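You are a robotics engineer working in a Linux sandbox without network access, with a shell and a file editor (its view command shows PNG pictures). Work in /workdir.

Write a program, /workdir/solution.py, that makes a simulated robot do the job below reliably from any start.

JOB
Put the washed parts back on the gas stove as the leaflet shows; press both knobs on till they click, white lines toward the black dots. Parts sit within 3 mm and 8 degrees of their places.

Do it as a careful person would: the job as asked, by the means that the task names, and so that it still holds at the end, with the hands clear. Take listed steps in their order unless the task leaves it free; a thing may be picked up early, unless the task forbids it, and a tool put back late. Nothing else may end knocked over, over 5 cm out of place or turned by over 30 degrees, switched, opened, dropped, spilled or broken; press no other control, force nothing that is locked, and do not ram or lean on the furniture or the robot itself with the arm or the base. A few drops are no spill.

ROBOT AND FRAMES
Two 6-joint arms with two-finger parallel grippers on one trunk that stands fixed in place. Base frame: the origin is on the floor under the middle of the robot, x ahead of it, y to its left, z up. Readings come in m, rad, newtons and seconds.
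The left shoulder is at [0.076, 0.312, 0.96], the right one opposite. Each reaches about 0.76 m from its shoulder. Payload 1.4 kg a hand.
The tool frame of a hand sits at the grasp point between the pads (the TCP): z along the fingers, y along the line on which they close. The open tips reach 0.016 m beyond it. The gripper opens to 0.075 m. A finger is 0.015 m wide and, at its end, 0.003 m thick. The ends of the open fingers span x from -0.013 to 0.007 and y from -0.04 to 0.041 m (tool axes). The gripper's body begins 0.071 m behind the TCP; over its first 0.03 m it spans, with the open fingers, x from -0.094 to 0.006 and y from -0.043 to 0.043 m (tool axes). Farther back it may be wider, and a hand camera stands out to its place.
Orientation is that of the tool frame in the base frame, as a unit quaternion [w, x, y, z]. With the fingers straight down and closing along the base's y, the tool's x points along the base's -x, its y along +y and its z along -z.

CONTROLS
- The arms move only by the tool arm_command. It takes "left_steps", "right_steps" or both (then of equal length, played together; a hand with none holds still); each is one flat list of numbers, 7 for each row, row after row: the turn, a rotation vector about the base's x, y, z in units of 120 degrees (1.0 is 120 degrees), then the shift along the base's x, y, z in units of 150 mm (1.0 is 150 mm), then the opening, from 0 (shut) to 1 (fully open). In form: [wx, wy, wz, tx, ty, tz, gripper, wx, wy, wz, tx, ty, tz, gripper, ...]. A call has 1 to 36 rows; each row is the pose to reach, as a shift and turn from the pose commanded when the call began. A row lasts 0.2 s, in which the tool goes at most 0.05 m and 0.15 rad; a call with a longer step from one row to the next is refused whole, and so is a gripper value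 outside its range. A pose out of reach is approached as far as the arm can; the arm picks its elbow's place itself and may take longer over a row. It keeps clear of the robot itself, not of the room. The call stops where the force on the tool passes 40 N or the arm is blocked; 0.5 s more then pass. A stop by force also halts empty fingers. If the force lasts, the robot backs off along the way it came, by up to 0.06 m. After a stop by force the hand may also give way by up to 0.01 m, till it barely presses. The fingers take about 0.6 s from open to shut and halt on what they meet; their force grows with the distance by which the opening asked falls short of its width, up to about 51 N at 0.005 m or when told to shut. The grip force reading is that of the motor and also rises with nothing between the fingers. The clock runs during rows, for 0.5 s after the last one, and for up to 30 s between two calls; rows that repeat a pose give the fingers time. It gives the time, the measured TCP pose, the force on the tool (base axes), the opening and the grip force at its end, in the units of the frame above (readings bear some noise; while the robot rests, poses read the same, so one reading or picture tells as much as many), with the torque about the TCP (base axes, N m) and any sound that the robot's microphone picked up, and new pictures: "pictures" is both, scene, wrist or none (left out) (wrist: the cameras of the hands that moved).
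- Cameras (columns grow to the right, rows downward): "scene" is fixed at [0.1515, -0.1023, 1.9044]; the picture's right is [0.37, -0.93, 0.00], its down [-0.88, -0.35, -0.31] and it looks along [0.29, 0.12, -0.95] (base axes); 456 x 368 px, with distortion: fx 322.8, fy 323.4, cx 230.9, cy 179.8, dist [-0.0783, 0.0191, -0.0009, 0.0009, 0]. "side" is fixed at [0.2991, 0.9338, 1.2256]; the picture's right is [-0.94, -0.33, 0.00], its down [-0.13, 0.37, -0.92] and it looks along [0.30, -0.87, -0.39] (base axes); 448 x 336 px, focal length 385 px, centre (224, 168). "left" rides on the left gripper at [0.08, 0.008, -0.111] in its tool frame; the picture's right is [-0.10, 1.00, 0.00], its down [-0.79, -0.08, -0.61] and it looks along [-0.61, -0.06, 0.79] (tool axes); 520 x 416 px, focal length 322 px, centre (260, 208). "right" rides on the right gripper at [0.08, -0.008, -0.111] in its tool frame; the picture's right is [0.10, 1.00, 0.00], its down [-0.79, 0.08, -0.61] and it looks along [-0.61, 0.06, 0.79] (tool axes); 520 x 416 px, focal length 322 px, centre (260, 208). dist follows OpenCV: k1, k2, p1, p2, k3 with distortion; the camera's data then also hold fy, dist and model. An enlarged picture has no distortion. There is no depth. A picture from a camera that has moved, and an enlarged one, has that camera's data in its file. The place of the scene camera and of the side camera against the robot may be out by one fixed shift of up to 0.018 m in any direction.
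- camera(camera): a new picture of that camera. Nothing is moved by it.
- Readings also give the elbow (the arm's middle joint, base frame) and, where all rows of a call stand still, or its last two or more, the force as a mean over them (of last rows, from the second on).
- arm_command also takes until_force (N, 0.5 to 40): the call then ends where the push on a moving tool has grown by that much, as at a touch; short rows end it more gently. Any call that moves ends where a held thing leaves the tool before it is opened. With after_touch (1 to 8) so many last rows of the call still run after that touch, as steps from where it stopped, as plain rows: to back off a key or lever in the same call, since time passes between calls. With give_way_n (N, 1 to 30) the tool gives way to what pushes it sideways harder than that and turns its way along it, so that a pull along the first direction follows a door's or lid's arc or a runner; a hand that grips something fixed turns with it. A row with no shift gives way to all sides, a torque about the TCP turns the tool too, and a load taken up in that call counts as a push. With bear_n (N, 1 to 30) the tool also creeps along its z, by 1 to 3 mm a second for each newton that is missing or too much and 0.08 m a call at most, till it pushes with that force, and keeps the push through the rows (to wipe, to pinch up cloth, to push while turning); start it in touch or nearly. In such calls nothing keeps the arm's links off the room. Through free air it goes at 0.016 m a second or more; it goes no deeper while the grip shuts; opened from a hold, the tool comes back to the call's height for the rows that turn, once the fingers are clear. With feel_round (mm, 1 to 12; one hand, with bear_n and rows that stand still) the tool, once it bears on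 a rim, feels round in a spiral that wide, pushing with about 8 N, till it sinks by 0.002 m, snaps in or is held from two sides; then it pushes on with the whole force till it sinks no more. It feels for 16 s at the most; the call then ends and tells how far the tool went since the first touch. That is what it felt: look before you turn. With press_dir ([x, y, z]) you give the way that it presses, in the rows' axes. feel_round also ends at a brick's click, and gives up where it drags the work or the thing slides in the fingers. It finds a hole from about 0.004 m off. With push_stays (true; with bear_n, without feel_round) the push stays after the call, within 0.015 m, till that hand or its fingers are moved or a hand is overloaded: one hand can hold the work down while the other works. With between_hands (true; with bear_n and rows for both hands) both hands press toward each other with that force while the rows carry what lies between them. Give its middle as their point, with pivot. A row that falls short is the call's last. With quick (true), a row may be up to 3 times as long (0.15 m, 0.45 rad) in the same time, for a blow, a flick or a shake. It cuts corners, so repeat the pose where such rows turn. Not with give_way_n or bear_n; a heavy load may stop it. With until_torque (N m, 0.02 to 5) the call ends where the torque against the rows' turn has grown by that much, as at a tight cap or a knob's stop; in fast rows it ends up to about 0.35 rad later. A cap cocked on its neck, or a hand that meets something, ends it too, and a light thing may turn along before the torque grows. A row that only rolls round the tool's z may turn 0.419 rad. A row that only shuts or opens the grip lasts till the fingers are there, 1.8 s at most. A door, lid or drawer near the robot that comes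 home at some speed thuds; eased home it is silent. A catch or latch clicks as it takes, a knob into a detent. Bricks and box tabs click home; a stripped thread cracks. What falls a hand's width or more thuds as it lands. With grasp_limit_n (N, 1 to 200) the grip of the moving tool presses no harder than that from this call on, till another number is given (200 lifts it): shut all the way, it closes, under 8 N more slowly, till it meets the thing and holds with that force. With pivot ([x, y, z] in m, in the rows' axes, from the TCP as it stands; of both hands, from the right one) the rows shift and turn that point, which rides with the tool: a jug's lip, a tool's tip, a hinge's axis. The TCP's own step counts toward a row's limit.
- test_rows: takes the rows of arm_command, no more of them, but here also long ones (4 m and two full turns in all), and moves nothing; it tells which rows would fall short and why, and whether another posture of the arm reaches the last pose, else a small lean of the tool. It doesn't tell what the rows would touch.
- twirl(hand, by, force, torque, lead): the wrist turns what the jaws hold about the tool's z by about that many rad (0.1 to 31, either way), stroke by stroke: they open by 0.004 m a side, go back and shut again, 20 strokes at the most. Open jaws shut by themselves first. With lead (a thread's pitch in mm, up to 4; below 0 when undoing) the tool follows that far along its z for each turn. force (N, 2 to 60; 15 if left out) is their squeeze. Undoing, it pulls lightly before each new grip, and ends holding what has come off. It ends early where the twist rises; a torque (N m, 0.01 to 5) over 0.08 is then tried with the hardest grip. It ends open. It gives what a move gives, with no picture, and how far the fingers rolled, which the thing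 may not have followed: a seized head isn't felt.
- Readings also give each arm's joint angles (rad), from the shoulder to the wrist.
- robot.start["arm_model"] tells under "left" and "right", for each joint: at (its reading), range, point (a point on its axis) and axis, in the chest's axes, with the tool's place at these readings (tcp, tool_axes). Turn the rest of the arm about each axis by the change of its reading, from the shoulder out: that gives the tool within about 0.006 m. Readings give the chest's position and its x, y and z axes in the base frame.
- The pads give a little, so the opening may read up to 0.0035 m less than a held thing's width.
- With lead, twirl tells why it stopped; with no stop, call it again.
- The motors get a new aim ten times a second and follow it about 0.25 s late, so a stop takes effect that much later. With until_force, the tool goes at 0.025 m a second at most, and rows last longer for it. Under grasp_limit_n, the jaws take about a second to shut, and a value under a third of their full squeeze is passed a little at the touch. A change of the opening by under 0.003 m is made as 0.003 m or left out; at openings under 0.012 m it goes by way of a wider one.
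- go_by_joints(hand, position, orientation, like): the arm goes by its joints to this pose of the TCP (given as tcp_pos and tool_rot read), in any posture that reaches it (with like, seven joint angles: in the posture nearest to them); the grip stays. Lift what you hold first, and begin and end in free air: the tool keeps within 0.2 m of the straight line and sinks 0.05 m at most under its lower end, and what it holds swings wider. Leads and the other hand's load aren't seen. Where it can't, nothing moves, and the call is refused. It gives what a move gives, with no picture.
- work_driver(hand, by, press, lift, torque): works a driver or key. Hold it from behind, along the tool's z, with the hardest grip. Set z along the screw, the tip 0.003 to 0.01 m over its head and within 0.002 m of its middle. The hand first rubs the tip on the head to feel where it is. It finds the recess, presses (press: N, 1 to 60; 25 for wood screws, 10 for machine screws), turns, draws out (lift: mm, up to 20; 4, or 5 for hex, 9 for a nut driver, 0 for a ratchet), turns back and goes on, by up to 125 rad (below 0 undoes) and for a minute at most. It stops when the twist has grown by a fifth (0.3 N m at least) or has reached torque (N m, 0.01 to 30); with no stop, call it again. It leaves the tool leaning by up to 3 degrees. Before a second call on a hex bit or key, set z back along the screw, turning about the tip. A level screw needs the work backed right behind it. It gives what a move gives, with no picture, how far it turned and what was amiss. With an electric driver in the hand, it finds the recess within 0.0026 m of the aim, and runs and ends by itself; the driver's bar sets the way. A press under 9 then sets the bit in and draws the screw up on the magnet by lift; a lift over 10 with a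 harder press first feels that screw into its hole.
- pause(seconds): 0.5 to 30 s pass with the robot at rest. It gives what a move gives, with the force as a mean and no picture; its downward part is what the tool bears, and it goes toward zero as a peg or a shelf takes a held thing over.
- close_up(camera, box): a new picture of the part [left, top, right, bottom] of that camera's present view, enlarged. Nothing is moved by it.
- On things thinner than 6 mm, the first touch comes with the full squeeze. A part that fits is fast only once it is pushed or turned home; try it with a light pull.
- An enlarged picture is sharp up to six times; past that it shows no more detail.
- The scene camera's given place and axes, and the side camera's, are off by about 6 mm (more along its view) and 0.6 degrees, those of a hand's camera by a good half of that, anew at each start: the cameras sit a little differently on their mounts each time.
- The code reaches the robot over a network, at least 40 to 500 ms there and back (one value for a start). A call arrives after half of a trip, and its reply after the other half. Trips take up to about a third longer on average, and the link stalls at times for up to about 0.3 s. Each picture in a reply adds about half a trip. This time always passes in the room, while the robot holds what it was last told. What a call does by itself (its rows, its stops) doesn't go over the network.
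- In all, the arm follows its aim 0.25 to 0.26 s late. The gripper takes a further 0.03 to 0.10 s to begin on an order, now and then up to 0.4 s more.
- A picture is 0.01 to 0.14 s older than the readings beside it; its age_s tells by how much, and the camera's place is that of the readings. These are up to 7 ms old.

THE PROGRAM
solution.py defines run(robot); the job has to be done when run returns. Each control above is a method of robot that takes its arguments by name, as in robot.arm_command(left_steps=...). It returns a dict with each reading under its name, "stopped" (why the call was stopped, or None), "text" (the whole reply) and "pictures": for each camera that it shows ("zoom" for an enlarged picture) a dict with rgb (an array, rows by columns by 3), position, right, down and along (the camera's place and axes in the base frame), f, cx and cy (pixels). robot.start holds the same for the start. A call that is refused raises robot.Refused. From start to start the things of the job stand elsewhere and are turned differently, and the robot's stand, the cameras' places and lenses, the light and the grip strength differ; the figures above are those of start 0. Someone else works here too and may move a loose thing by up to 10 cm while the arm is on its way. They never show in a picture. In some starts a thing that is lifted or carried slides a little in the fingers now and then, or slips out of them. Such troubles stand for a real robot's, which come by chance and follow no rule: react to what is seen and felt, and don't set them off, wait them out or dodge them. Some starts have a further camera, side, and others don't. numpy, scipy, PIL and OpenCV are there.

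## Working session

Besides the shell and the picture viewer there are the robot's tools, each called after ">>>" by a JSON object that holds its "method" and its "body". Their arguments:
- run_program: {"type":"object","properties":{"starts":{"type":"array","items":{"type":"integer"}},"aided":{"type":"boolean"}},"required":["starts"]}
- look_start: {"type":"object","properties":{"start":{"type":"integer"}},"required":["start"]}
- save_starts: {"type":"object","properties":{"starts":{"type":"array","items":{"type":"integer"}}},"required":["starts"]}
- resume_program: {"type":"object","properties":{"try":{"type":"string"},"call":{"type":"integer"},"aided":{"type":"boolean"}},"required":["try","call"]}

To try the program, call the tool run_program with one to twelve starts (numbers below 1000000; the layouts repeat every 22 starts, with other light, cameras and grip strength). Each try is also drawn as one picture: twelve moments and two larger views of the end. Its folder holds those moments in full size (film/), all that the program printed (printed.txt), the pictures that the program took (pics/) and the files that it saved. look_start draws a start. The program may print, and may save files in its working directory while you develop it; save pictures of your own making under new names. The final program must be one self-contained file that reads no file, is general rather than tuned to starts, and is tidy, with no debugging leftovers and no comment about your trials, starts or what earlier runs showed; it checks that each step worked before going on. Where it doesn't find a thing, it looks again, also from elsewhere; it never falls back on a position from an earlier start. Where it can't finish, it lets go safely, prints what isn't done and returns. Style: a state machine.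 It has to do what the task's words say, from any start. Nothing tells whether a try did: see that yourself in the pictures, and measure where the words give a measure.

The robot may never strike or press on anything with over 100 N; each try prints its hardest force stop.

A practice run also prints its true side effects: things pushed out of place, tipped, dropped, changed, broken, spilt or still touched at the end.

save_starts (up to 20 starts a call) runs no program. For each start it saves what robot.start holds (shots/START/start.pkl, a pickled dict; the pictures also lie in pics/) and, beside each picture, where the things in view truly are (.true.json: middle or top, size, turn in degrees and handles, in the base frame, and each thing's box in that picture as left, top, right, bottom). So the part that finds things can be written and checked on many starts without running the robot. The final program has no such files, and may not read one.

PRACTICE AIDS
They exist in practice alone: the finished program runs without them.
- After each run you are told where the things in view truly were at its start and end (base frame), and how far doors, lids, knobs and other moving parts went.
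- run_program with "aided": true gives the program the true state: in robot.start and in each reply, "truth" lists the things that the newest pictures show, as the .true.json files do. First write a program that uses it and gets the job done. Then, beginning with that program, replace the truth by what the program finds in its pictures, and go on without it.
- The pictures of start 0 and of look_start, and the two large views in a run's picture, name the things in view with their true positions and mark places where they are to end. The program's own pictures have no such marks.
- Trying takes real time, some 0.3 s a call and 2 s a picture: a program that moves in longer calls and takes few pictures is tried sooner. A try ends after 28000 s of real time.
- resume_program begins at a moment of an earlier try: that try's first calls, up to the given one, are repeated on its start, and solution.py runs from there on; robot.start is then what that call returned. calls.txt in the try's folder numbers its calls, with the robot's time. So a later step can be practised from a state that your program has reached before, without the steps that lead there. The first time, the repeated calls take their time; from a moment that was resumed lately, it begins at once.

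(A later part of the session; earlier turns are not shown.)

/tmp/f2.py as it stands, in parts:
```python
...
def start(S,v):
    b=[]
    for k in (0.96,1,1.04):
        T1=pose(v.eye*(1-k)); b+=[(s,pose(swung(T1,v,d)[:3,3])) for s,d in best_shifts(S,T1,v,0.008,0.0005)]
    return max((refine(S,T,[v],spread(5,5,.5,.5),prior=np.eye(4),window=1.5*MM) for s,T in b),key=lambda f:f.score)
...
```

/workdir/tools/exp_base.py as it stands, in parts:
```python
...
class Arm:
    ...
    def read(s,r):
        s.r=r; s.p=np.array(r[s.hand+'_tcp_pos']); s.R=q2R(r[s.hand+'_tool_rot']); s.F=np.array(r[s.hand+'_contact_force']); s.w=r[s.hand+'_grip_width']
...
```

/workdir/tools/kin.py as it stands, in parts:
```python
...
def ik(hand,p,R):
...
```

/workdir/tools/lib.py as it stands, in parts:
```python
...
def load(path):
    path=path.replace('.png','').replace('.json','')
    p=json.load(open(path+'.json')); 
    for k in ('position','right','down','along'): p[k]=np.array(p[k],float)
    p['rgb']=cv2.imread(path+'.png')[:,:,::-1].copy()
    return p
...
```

```bash
cd /workdir; rm -f view/m.png; python tools/mont.py view/m.png 3 1 runs/008_start0/pics/016_left.png runs/008_start0/pics/019_left.png runs/008_start0/pics/025_left.png runs/009_start0/pics/007_zoom.png runs/009_start0/pics/022_zoom.png runs/009_start0/pics/026_zoom.png runs/008_start0/pics/008_zoom.png runs/008_start0/pics/009_zoom.png runs/008_start0/pics/011_zoom.png; ls view; cat tools/mont.py tools/lib.py
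```

```text
m.png
m2.png
import sys, cv2, numpy as np
def mont(files, cols, scale=1.0, out='view/m.png', labels=None):
    ims=[cv2.imread(f) if isinstance(f,str) else f for f in files]
    ims=[cv2.resize(i,None,fx=scale,fy=scale,interpolation=cv2.INTER_CUBIC if scale>1 else cv2.INTER_AREA) for i in ims]
    h=max(i.shape[0] for i in ims); w=max(i.shape[1] for i in ims)
    rows=(len(ims)+cols-1)//cols
    M=np.zeros((rows*h,cols*w,3),np.uint8)
    for k,i in enumerate(ims):
        r,c=divmod(k,cols)
        M[r*h:r*h+i.shape[0],c*w:c*w+i.shape[1]]=i
        lab = labels[k] if labels else (files[k].replace('/pics','').replace('.png','')[-24:] if isinstance(files[k],str) else '')
        cv2.putText(M,lab,(c*w+3,r*h+14),cv2.FONT_HERSHEY_SIMPLEX,0.45,(0,255,0),1)
    cv2.imwrite(out,M)
if __name__=='__main__':
    mont(sys.argv[4:],int(sys.argv[2]),float(sys.argv[3]),sys.argv[1])
import json,glob,cv2,numpy as np,pickle
from scipy.spatial.transform import Rotation as Rot
np.set_printoptions(precision=4,suppress=True,linewidth=200)
def load(path):
    path=path.replace('.png','').replace('.json','')
    p=json.load(open(path+'.json')); 
    for k in ('position','right','down','along'): p[k]=np.array(p[k],float)
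    p['rgb']=cv2.imread(path+'.png')[:,:,::-1].copy()
    return p
def camR(p):
    R=np.stack([p['right'],p['down'],p['along']],1); u,_,v=np.linalg.svd(R); return u@v
def proj(p,X):
    c=(np.atleast_2d(X)-p['position'])@camR(p)
    return np.stack([p['f']*c[:,0]/c[:,2]+p['cx'],p['f']*c[:,1]/c[:,2]+p['cy']],1)
def back(p,uv,z):
    uv=np.atleast_2d(uv).astype(float)
    d=np.stack([(uv[:,0]-p['cx'])/p['f'],(uv[:,1]-p['cy'])/p['f'],np.ones(len(uv))],1)@camR(p).T
    return p['position']+d*((z-p['position'][2])/d[:,2])[:,None]
```

View /workdir/view/m.png

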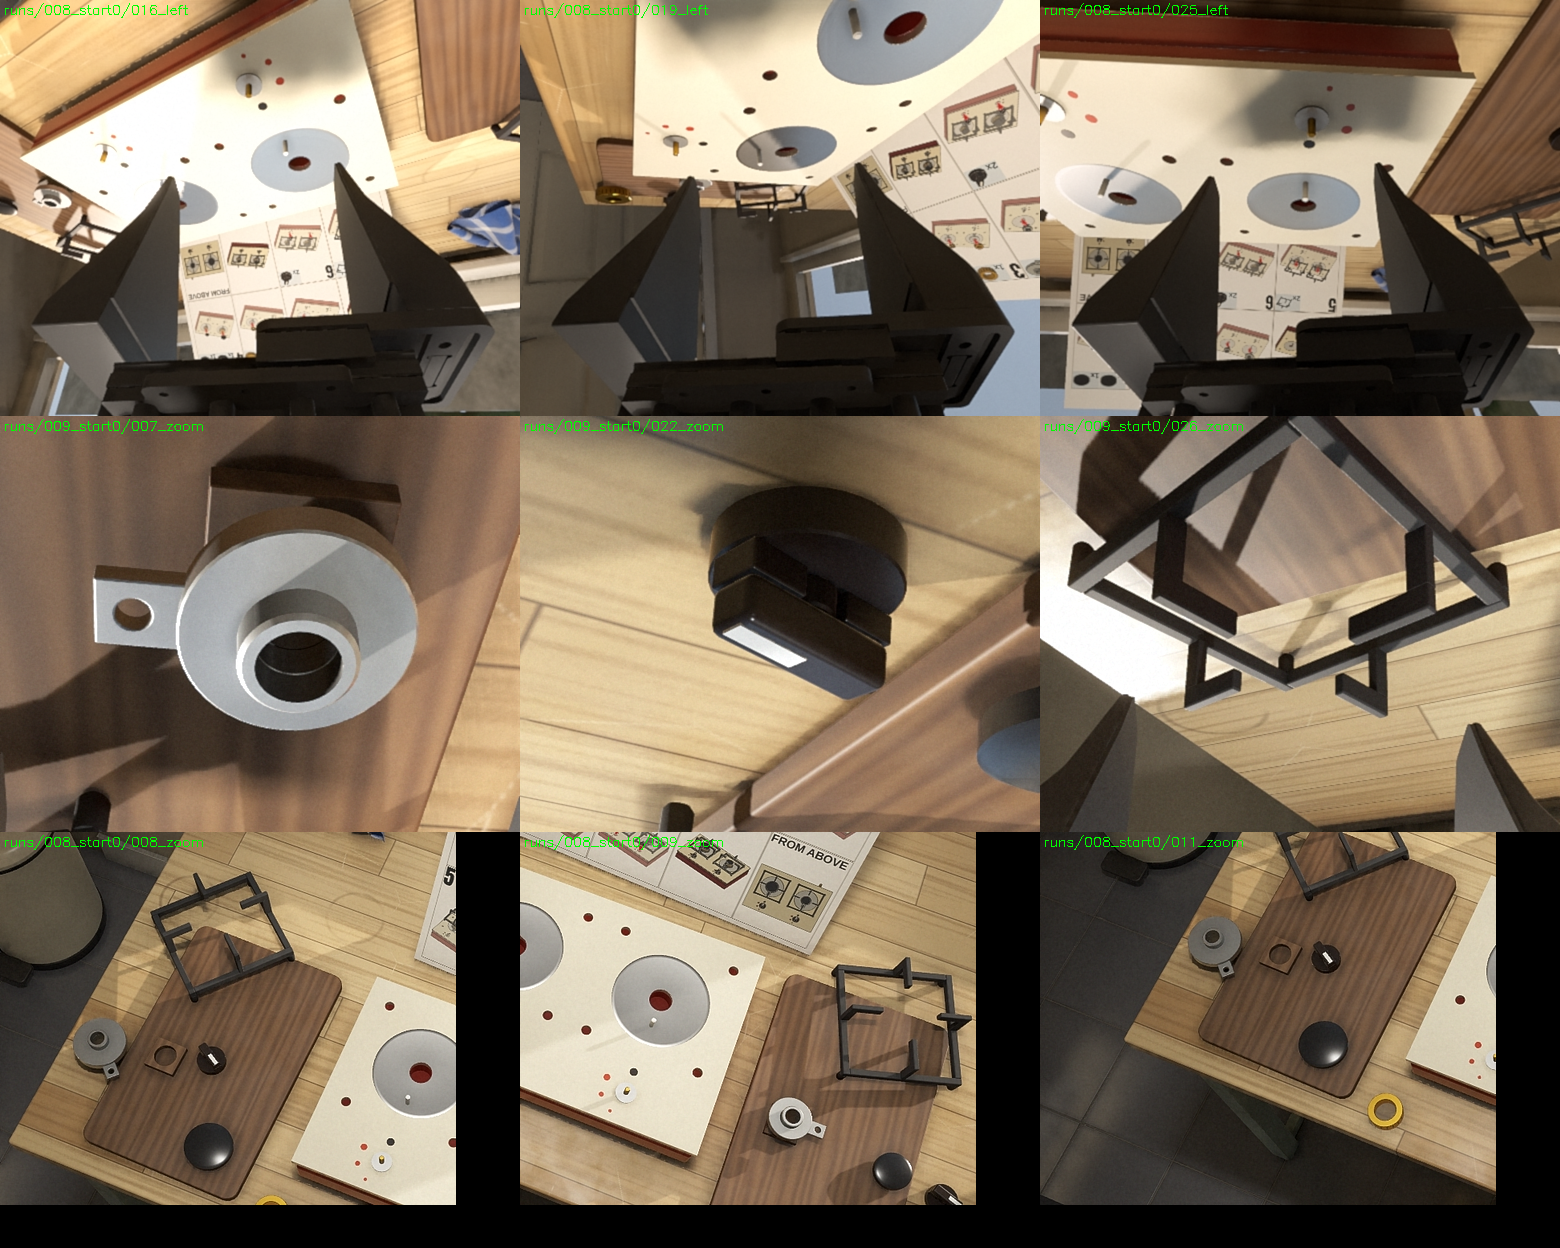

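```bash
cd /workdir; cat > /tmp/lag.py <<'E'
exec(open('/workdir/tools/dev.py').read())
from kin import ik
for run in ('008_start0','008_start8','009_start0'):
    LOG=pickle.load(open(f'runs/{run}/log.pkl','rb')); prev={}
    print(run)
    for l in LOG[:26]:
        h=l['hand']; qc,d=ik(h,l['cp'],l['cR']); q=np.array(l[h+'_joint angles']); qq=l[h+'_tool_rot']
        qm,_=ik(h,np.array(l[h+'_tcp_pos']),Rotation.from_quat(qq[1:]+qq[:1]).as_matrix())
        if qc is None or qm is None: continue
        if h in prev: print(h[0],'move',np.delete(np.degrees(qc-prev[h]),2).round(0),'lag',np.delete(np.degrees(qc-qm),2).round(2),'mm',((l['cp']-l[h+'_tcp_pos'])*1000).round(1),l[h+'_contact_force'])
        prev[h]=qc
print(l['text'])
E
python /tmp/lag.py | cut -c1-170 | head -90; python -c "
import pickle;s=pickle.load(open('shots/0/start.pkl','rb'));print(s.keys());print(s['arm_model']['left'])"
```

```text
008_start0
l move [-30.  -0.   0.   0.   0.  10.] lag [-0.18  0.32 -0.46  0.13 -0.32  0.35] mm [0.8 1.3 0.6] [-1.9, -3.7, -2.7]
r move [-30.  -0.   0.   0.   0.  10.] lag [-0.15  0.24 -0.25 -0.16 -0.16  0.37] mm [ 0.5 -1.7 -0.1] [-1.4, 4.0, -2.6]
l move [ 59.   7.  -8.   0.   0. -11.] lag [ 0.25 -0.03  0.01 -0.06  0.22  0.14] mm [ 0.4 -0.5  0.1] [-4.5, -1.2, -1.9]
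l move [ 48.  30. -37.  -7.   2.  27.] lag [-0.34  0.98 -1.96  1.13  0.3  -0.05] mm [3.6 2.1 1.5] [-6.3, 3.9, -3.2]
l move [  2.  11. -10.  -7.  -0.  -3.] lag [-0.09  0.45 -0.84 -0.11  0.03 -0.42] mm [ 3.3 -0.6  0.6] [-6.4, 4.6, -2.5]
l move [ -2.  -5.  17. -19.  15.  24.] lag [-0.1   0.16 -0.05 -0.21  0.3   0.27] mm [ 1.6  1.  -0.7] [0.4, 0.0, 1.5]
l move [ -3.  -1.   2.  -1. -35. -59.] lag [-0.14  0.19 -0.13  0.25 -0.37 -0.44] mm [-0.2  0.6 -1.1] [-3.0, 1.4, -0.4]
l move [ 6.  8. -8. 14. 18. 31.] lag [ 0.1   0.41 -0.65  0.53  0.26  0.49] mm [-0.2 -0.4 -0.5] [-7.0, 4.3, -0.4]
l move [ -7.   1.   9. -37.  -4.  -5.] lag [-0.13  0.25  0.01 -0.76 -0.21 -0.42] mm [ 2.6  0.  -0.9] [-6.6, 2.8, 0.0]
l move [ 13.  -2.  -8.  30. -16. -34.] lag [ 0.08 -0.13  0.09  0.25 -0.17 -0.18] mm [-1.7 -0.1  0.4] [-5.8, 4.9, -1.2]
l move [-4. -7. 10.  6. 33. 80.] lag [-0.13  0.01  0.18 -0.01  0.21  0.31] mm [ 0.3  1.6 -0.9] [-6.6, 3.9, -1.5]
l move [-12.   5.   4. -35. -32. -63.] lag [-0.13  0.22 -0.11 -0.01 -0.47 -0.38] mm [ 0.3  0.1 -1.2] [-6.4, 2.1, -0.8]
l move [  8.   1. -25.  43.  21.  26.] lag [-0.06  0.   -0.11  0.28  0.37  0.54] mm [-0.1  1.4  0.3] [-6.3, 4.3, -1.5]
l move [-50. -41.  48.  15.  -2. -25.] lag [-0.26 -0.15  0.02  0.3   0.18 -0.37] mm [-2.   1.4  0.8] [0.4, -0.3, -1.8]
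r move [ 59.   7.  -8.   0.   0. -11.] lag [ 0.06 -0.37  1.07 -0.56  0.29 -0.17] mm [-2.1  0.  -2.7] [4.7, -1.0, 1.9]
r move [ 35.  19. -21. -13.  -1.  15.] lag [-0.04 -0.43  1.03 -0.75  0.16 -0.07] mm [-0.6 -1.  -1.7] [-6.1, -1.7, -2.1]
r move [  4.   8.  -4. -11.  -1.  -1.] lag [ 0.14  0.82 -0.91 -0.09 -0.22  0.01] mm [ 3.1  3.  -1.5] [-4.0, -1.2, 0.2]
r move [ -2.  -2.  13. -20.  14.  24.] lag [-0.14  0.17 -0.21 -0.23  0.29  0.21] mm [ 2.2 -1.3  0.2] [3.9, 2.1, 0.7]
r move [ -3.   2.  -4.   9. -35. -60.] lag [ 0.14  0.67 -1.01  0.87 -0.06 -0.41] mm [ 0.4  1.3 -0.8] [-6.6, -0.9, -1.2]
r move [ 6.  4. -0.  6. 20. 31.] lag [ 0.19  0.26 -0.13 -0.01  0.36  0.68] mm [-0.1  1.  -1.3] [-6.0, -2.4, -1.2]
r move [ -6.   5.   2. -33.  -8.  -3.] lag [ 0.18  0.23 -0.45  0.03 -0.    0.09] mm [1.2 2.2 0.6] [1.8, 1.0, 1.8]
r move [ 14.  -8.  -0.  30. -13. -36.] lag [ 0.04 -0.12  0.12 -0.   -0.17 -0.09] mm [-0.8  0.5  0.4] [3.3, 2.4, 0.3]
r move [-5. -6.  7.  1. 34. 79.] lag [ 0.05 -0.11  0.13  0.08  0.17  0.36] mm [-0.7 -0.2  0.1] [2.0, 1.5, 1.0]
r move [-11.  11.  -5. -26. -36. -61.] lag [ 0.01  0.41 -0.32  0.12 -0.66 -0.49] mm [ 0.1  1.7 -1.5] [-5.5, -1.4, -0.3]
008_start8
l move [-30.  -0.   0.   0.   0.  10.] lag [-0.49  0.17  0.18 -0.19 -0.01 -0.13] mm [-1.9  0.6 -1.4] [-0.4, -3.0, -1.5]
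r move [-30.  -0.   0.   0.   0.  10.] lag [ 0.15  0.12 -0.49  0.21  0.    0.42] mm [ 1.1 -0.9  1.5] [-1.0, 3.3, -1.1]
l move [ 59.   7.  -8.   0.   0. -11.] lag [-0.14  0.06  0.09 -0.04  0.04 -0.48] mm [-0.4  1.  -0.6] [-3.8, -2.3, -3.0]
l move [ 48.  30. -37.  -7.   2.  27.] lag [-0.2   0.12  0.32 -0.28 -0.01  0.25] mm [ 0.8  1.1 -2.3] [-6.6, 3.9, -3.1]
l move [  2.  11. -10.  -7.  -0.  -3.] lag [-0.05  0.08  0.48 -0.83 -0.03 -0.35] mm [ 1.9 -0.4 -2.5] [-4.8, 3.5, -1.7]
l move [ -2.  -5.  17. -19.  15.  24.] lag [-0.22 -0.19  0.15 -0.37 -0.03  0.07] mm [1.7 1.2 1.3] [5.7, -2.5, 0.5]
l move [ -3.  -1.   2.  -1. -35. -59.] lag [-0.08  0.54 -0.78  0.86 -0.37 -0.11] mm [-0.6  0.  -1.3] [-5.9, 1.7, -0.4]
l move [ 6.  8. -8. 14. 18. 31.] lag [-0.    0.12  0.02  0.17  0.36  0.49] mm [-0.5  1.1 -1.2] [-6.8, 4.8, 0.1]
l move [ -7.   1.   9. -37.  -4.  -5.] lag [ 0.08  0.19  0.   -0.29 -0.35 -0.13] mm [-0.1 -1.9 -1.3] [1.2, 0.0, 1.2]
l move [ 13.  -2.  -8.  30. -16. -34.] lag [-0.07  0.02 -0.2   0.41 -0.44 -0.18] mm [-1.   0.1  0.7] [2.7, -1.8, 0.9]
l move [-4. -7. 10.  6. 33. 80.] lag [-0.16  0.07  0.21 -0.17  0.13  0.4 ] mm [ 0.7  1.3 -1.5] [-5.6, 4.3, -0.9]
l move [-12.   5.   4. -35. -32. -63.] lag [ 0.01  0.26 -0.2  -0.24 -0.29 -0.31] mm [ 1.  -1.2 -0.6] [-7.2, 2.1, 0.0]
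l move [  8.   1. -25.  43.  21.  26.] lag [ 0.33  0.04  0.3  -0.13  0.65  0.99] mm [-1.3 -1.4 -1.8] [-6.6, 4.2, -2.8]
l move [-50. -41.  48.  15.  -2. -25.] lag [-0.28  0.03  0.1   0.02 -0.07 -0.62] mm [-0.8  1.3 -0.5] [-3.5, -1.1, -2.0]
r move [ 59.   7.  -8.   0.   0. -11.] lag [-0.03  0.14 -0.28  0.35  0.08 -0.49] mm [-0.4 -0.6  0.7] [-3.9, 1.8, -2.3]
r move [ 35.  19. -21. -13.  -1.  15.] lag [-0.17  0.33 -0.34 -0.24  0.26 -0.1 ] mm [ 2.9 -1.3 -0.5] [-6.0, -1.9, -3.9]
r move [  4.   8.  -4. -11.  -1.  -1.] lag [-0.03  0.29 -0.5   0.06 -0.08 -0.31] mm [1.7 0.3 0.3] [2.9, -0.1, 2.8]
r move [ -2.  -2.  13. -20.  14.  24.] lag [-0.03  0.15  0.18 -0.51  0.59  0.37] mm [ 1.5 -1.3 -1.4] [0.4, 0.5, 2.4]
r move [ -3.   2.  -4.   9. -35. -60.] lag [-0.08  0.16 -0.11  0.05 -0.18 -0.24] mm [ 0.4 -0.2 -0.6] [-3.7, 1.5, 1.0]
r move [ 6.  4. -0.  6. 20. 31.] lag [ 0.07  0.33 -0.27  0.41  0.25  0.2 ] mm [-0.8 -0.3 -1.3] [-0.1, 0.2, 1.6]
r move [ -6.   5.   2. -33.  -8.  -3.] lag [-0.13  0.05  0.26 -0.43 -0.6  -0.24] mm [ 0.1  0.3 -1. ] [-4.8, -0.9, 1.3]
r move [ 14.  -8.  -0.  30. -13. -36.] lag [ 0.08  0.11 -0.56  0.42 -0.02  0.  ] mm [0.4 1.  1.7] [-2.1, -1.0, -1.9]
r move [-5. -6.  7.  1. 34. 79.] lag [-0.02 -0.03  0.1   0.1   0.33  0.05] mm [-0.4 -1.3 -0.3] [-5.5, -1.4, -0.2]
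r move [-11.  11.  -5. -26. -36. -61.] lag [-0.11  0.29 -0.15 -0.08 -0.34 -0.41] mm [ 0.8 -0.2 -1.3] [-5.9, -1.2, -0.3]
009_start0
r move [-15. -18.  34. -29. -27. -41.] lag [-0.13  0.02  0.27 -0.5  -0.43 -0.32] mm [ 0.6 -0.1 -0.7] [2.8, -1.2, -0.3]
r move [ 32.  26. -51.  28.  27.  59.] lag [ 0.17  0.12  0.66 -0.5   0.56  0.69] mm [-1.2  0.4 -3.8] [-8.8, 0.8, -0.9]
r move [-15. -12.  31. -25. -36. -60.] lag [ 0.06  0.27 -0.13  0.27 -0.37 -0.48] mm [-0.2  1.6 -1.2] [-4.7, 1.7, 0.8]
r move [ 23. -11.  17. -20.  55.  92.] lag [-0.04  0.15 -0.06  0.35  0.44  0.38] mm [-1.2 -1.4 -1.1] [-4.8, -0.4, 0.6]
r move [-21.  33. -60.  48. -21. -46.] lag [ 0.03  0.7  -1.57  1.19 -0.26 -0.07] mm [1.  0.7 1.1] [-7.8, 2.7, -0.3]
r move [  0. -31.  69. -71.   4.  20.] lag [ 0.09 -0.35  0.08 -0.1   0.28  0.39] mm [ 0.8 -0.1  2.5] [4.5, -2.6, -2.6]
r move [ -2.  15. -34.  37.  17.  35.] lag [ 0.1   0.42 -0.35  0.4   0.46  0.48] mm [-0.5  0.  -1.9] [-4.9, 2.9, 1.1]
r move [-15.   1.  -0.   1. -47. -85.] lag [-0.05  0.16 -0.05  0.14 -0.29 -0.38] mm [-0.3  0.4 -1. ] [-4.8, 3.9, 1.2]
r move [ 21. -13.  -6.  22.  23.  36.] lag [-0.09  0.45 -1.34  1.    0.29  0.21] mm [ 1.3 -1.7  2.7] [-2.2, 0.3, -1.8]
r move [  8.  22. -31.   0.  17.  35.] lag [ 0.19  0.36 -0.39  0.03  0.61  0.3 ] mm [ 1.1  0.2 -1. ] [-9.5, 0.1, -1.3]
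r move [-18.  -6.  19. -17. -38. -58.] lag [ 0.01  0.07 -0.24  0.63 -0.5  -0.47] mm [-0.8  1.7  0.1] [-6.6, 3.1, 0.1]
r move [ -0. -26.  19.  30.  22.  13.] lag [ 0.23 -0.19  0.45 -0.09  0.15  0.56] mm [-1.   2.  -0.8] [5.0, -1.9, 1.2]
l move [0. 0. 0. 0. 0. 0.] lag [-0.03  0.24 -0.19 -0.01  0.12 -0.17] mm [ 0.8  0.6 -0.6] [-5.0, -0.8, -1.9]
l move [ 36.  18. -11. -26. -24.  82.] lag [-0.18 -0.08  0.69 -0.67  0.01  0.34] mm [ 0.5  1.2 -2.4] [-3.0, 2.0, 0.5]
l move [0. 0. 0. 0. 0. 0.] lag [-0.17 -0.06  0.65 -0.64  0.01  0.35] mm [ 0.5  1.1 -2.3] [-2.5, 1.4, 1.2]
l move [0. 0. 0. 0. 0. 0.] lag [-0.13 -0.44  1.36 -0.94  0.1   0.15] mm [-0.6  1.8 -2.4] [-2.3, 0.5, 0.8]
l move [0. 0. 0. 0. 0. 0.] lag [-0.2  -0.39  1.2  -0.87 -0.06 -0.15] mm [-0.1  2.  -2.1] [1.0, -0.1, 1.0]
l move [-14. -32.  32.  -4.   4.  11.] lag [ 0.02  0.14 -0.08  0.12  0.02  0.37] mm [-0.2 -0.3 -0.6] [5.8, -1.6, 0.3]
l move [-12.  28. -26. -13.  13.  14.] lag [-0.05  0.86 -1.61  0.22  0.16  0.09] mm [5.1 0.6 1.2] [-7.8, -0.3, -0.7]
t: 54.3
left_tcp_pos: [0.6103, 0.3022, 0.8848]
left_tool_rot: [0.286, -0.245, 0.923, 0.078]
left_contact_force: [-7.8, -0.3, -0.7]
left_mean force: [-8.74, 1.05, -1.0]
left_moment: [-0.03, 0.07, -0.06]
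left_grip_width: 0.0
left_gripper_force: 39.1
left_joint angles: [0.054, 0.824, 0.0, 1.1, 0.696, 1.888, 0.489]
left_elbow: [0.273, 0.288, 1.139]
right_tcp_pos: [0.4006, -0.4519, 0.951]
right_tool_rot: [0.089, -0.003, 0.996, 0.0]
right_contact_force: [2.2, -0.6, 0.6]
right_mean force: [1.84, -0.26, -0.29]
right_moment: [0.04, -0.03, 0.03]
right_grip_width: 0.075
right_gripper_force: 0.0
right_joint angles: [-0.405, 0.394, 0.0, 1.449, 1.134, 1.499, -0.403]
right_elbow: [0.1719, -0.3479, 1.204]
left joints allow a turn about the tool's z of: [2.618, -1.571]
dict_keys(['stopped', 'text', 't', 'left_tcp_pos', 'left_tool_rot', 'left_contact_force', 'left_moment', 'left_grip_width', 'left_gripper_force', 'left_joint angles', 'left_elbow', 'right_tcp_pos', 'right_tool_rot', 'right_contact_force', 'right_moment', 'right_grip_width', 'right_gripper_force', 'right_joint angles', 'right_elbow', 'chest position', 'chest axes', 'pictures', 'arm_model'])
{'at': [-0.61907, 0.08378, 0.0, 1.5989, 1.45386, 1.57848, -0.61104], 'range': [[-2.58309, 3.01942], [-1.53589, 2.05949], [0.0, 0.0], [0.03491, 3.05433], [-1.53589, 1.53589], [0.03491, 3.10669], [-2.05949, 2.05949]], 'point': [[0.06, 0.3, -0.0409], [0.0763, 0.3116, 0.0], [0.0763, 0.3116, 0.0], [0.0943, 0.3244, 0.2631], [0.298, 0.4696, 0.2953], [0.3305, 0.4927, 0.2215], [0.2983, 0.4701, 0.186]], 'axis': [[0.0, 0.0, -1.0], [-0.5803, 0.8144, 0.0], [0.0, 0.0, 0.0], [-0.5803, 0.8144, 0.0], [-0.5803, 0.8144, 0.0], [0.8144, 0.5803, 0.005], [0.0003, -0.0091, 1.0]], 'slides': [False, False, False, False, False, False, False], 'tcp': [0.2543, 0.471, 0.0551], 'tool_axes': [[-1.0, -0.0081, 0.0002], [-0.0081, 0.9999, 0.0091], [-0.0003, 0.0091, -1.0]]}
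```

```bash
cd /workdir; python tools/errmodel.py | tail -10; python - <<'E'
import pickle,numpy as np
for i in range(0,40,5):
    s=pickle.load(open(f'/workdir/shots/{i}/start.pkl','rb')); print(s['chest position'], {k:(round(v['f'],1),v['cx'],v['cy']) for k,v in s['pictures'].items()}, list(s['pictures']['scene'].keys()) if i==0 else '')
E
cat runs/009_start0/calls.txt | head; ls runs/009_start0
```

```text
jbtr [0.4884 1.0656 0.3848 0.0888 0.1036 0.1628] [0.96 1.38 0.82 0.17 0.16 0.27]
jbBtr [0.4736 0.9768 0.3848 0.0592 0.0888 0.1628] [0.88 1.29 0.57 0.14 0.15 0.24]
jbBtrg [0.4292 0.9472 0.2664 0.0444 0.0592 0.148 ] [0.85 1.24 0.49 0.11 0.09 0.23]
[[ -0.6  -0.2  -0.7  -3.7  -1.7  -1.2 -17.3  -0.5 -11.4   0.2  -0.9   0.7   3.   -5.9   0.2   0.3   0.8   0.5   0.5   0.5   0.3]
 [ -0.4   0.1  -0.1  -2.2  -1.6  -0.   -7.4  -1.3  -5.6  -0.1  -1.2   1.   -0.2   3.   -0.3  -0.1   0.1   0.5   0.6   0.8   0.7]
 [  0.4  -0.4   0.3  -2.2   0.6   1.   -6.5   1.   -5.7   0.1  -0.8  -1.    1.6   0.4  -0.    0.3  -1.7   0.4   0.5   0.6   0.5]
 [  0.6  -0.2   1.1  -0.1   1.    0.7   6.9  -0.9  -7.4   0.1  -1.4   3.2  -3.7  -1.5   0.    0.2   0.7   0.5   0.4   0.5   0.5]
 [ -0.4   1.4  -0.7  -1.2  -0.5  -0.5  -7.1  -0.8  -5.   -0.1  -1.6  -0.7   3.2   2.8  -0.3   0.4   0.    0.3   0.5   0.5   0.2]
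 [  0.4   1.5  -0.7   3.8   0.5   1.4  16.   -2.8  -6.1  -0.5  -1.2   6.2   3.7  -0.8  -0.2   0.6   1.5  -0.1   0.9   0.8  -0.2]
 [  0.6   1.3   0.1   2.    0.3  -1.7  12.4  -0.1   1.1   0.   -1.    1.6  -2.4   3.9   0.   -0.1  -1.6   0.    0.7   1.1   0.3]]
[0.0001, -0.0002, 0.9599] {'scene': (322.8, 230.9, 179.8), 'right': (322.4, 260.0, 208.0), 'left': (322.4, 260.0, 208.0), 'side': (384.6, 224.0, 168.0)} ['position', 'right', 'down', 'along', 'f', 'cx', 'cy', 'fy', 'dist', 'model', 'age_s', 'rgb']
[-0.0, -0.0001, 0.9599] {'scene': (283.5, 230.9, 179.8), 'right': (322.4, 260.0, 208.0), 'left': (322.4, 260.0, 208.0), 'side': (378.4, 224.0, 168.0)} 
[-0.0001, -0.0001, 0.9602] {'scene': (342.7, 230.9, 179.8), 'right': (322.4, 260.0, 208.0), 'left': (322.4, 260.0, 208.0), 'side': (390.1, 224.0, 168.0)} 
[0.0, 0.0, 0.9601] {'scene': (331.7, 230.9, 179.8), 'right': (322.4, 260.0, 208.0), 'left': (322.4, 260.0, 208.0), 'side': (461.6, 224.0, 168.0)} 
[-0.0, -0.0001, 0.9599] {'scene': (338.4, 230.9, 179.8), 'right': (322.4, 260.0, 208.0), 'left': (322.4, 260.0, 208.0), 'side': (461.6, 224.0, 168.0)} 
[-0.0, -0.0001, 0.9598] {'scene': (348.4, 230.9, 179.8), 'right': (322.4, 260.0, 208.0), 'left': (322.4, 260.0, 208.0), 'side': (413.7, 224.0, 168.0)} 
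[-0.0002, 0.0001, 0.9601] {'scene': (421.5, 230.9, 179.8), 'right': (322.4, 260.0, 208.0), 'left': (322.4, 260.0, 208.0), 'side': (461.6, 224.0, 168.0)} 
[0.0002, -0.0, 0.96] {'scene': (310.6, 230.9, 179.8), 'right': (322.4, 260.0, 208.0), 'left': (322.4, 260.0, 208.0), 'side': (386.5, 224.0, 168.0)} 
1 2.4 s arm_command
2 2.5 s close_up
3 5.0 s arm_command
4 5.1 s close_up
5 7.6 s arm_command
6 7.7 s close_up
7 10.5 s arm_command
8 10.7 s close_up
9 14.1 s arm_command
10 14.2 s close_up
calls.txt
film
film.png
log.pkl
pics
printed.txt
solution.py
```

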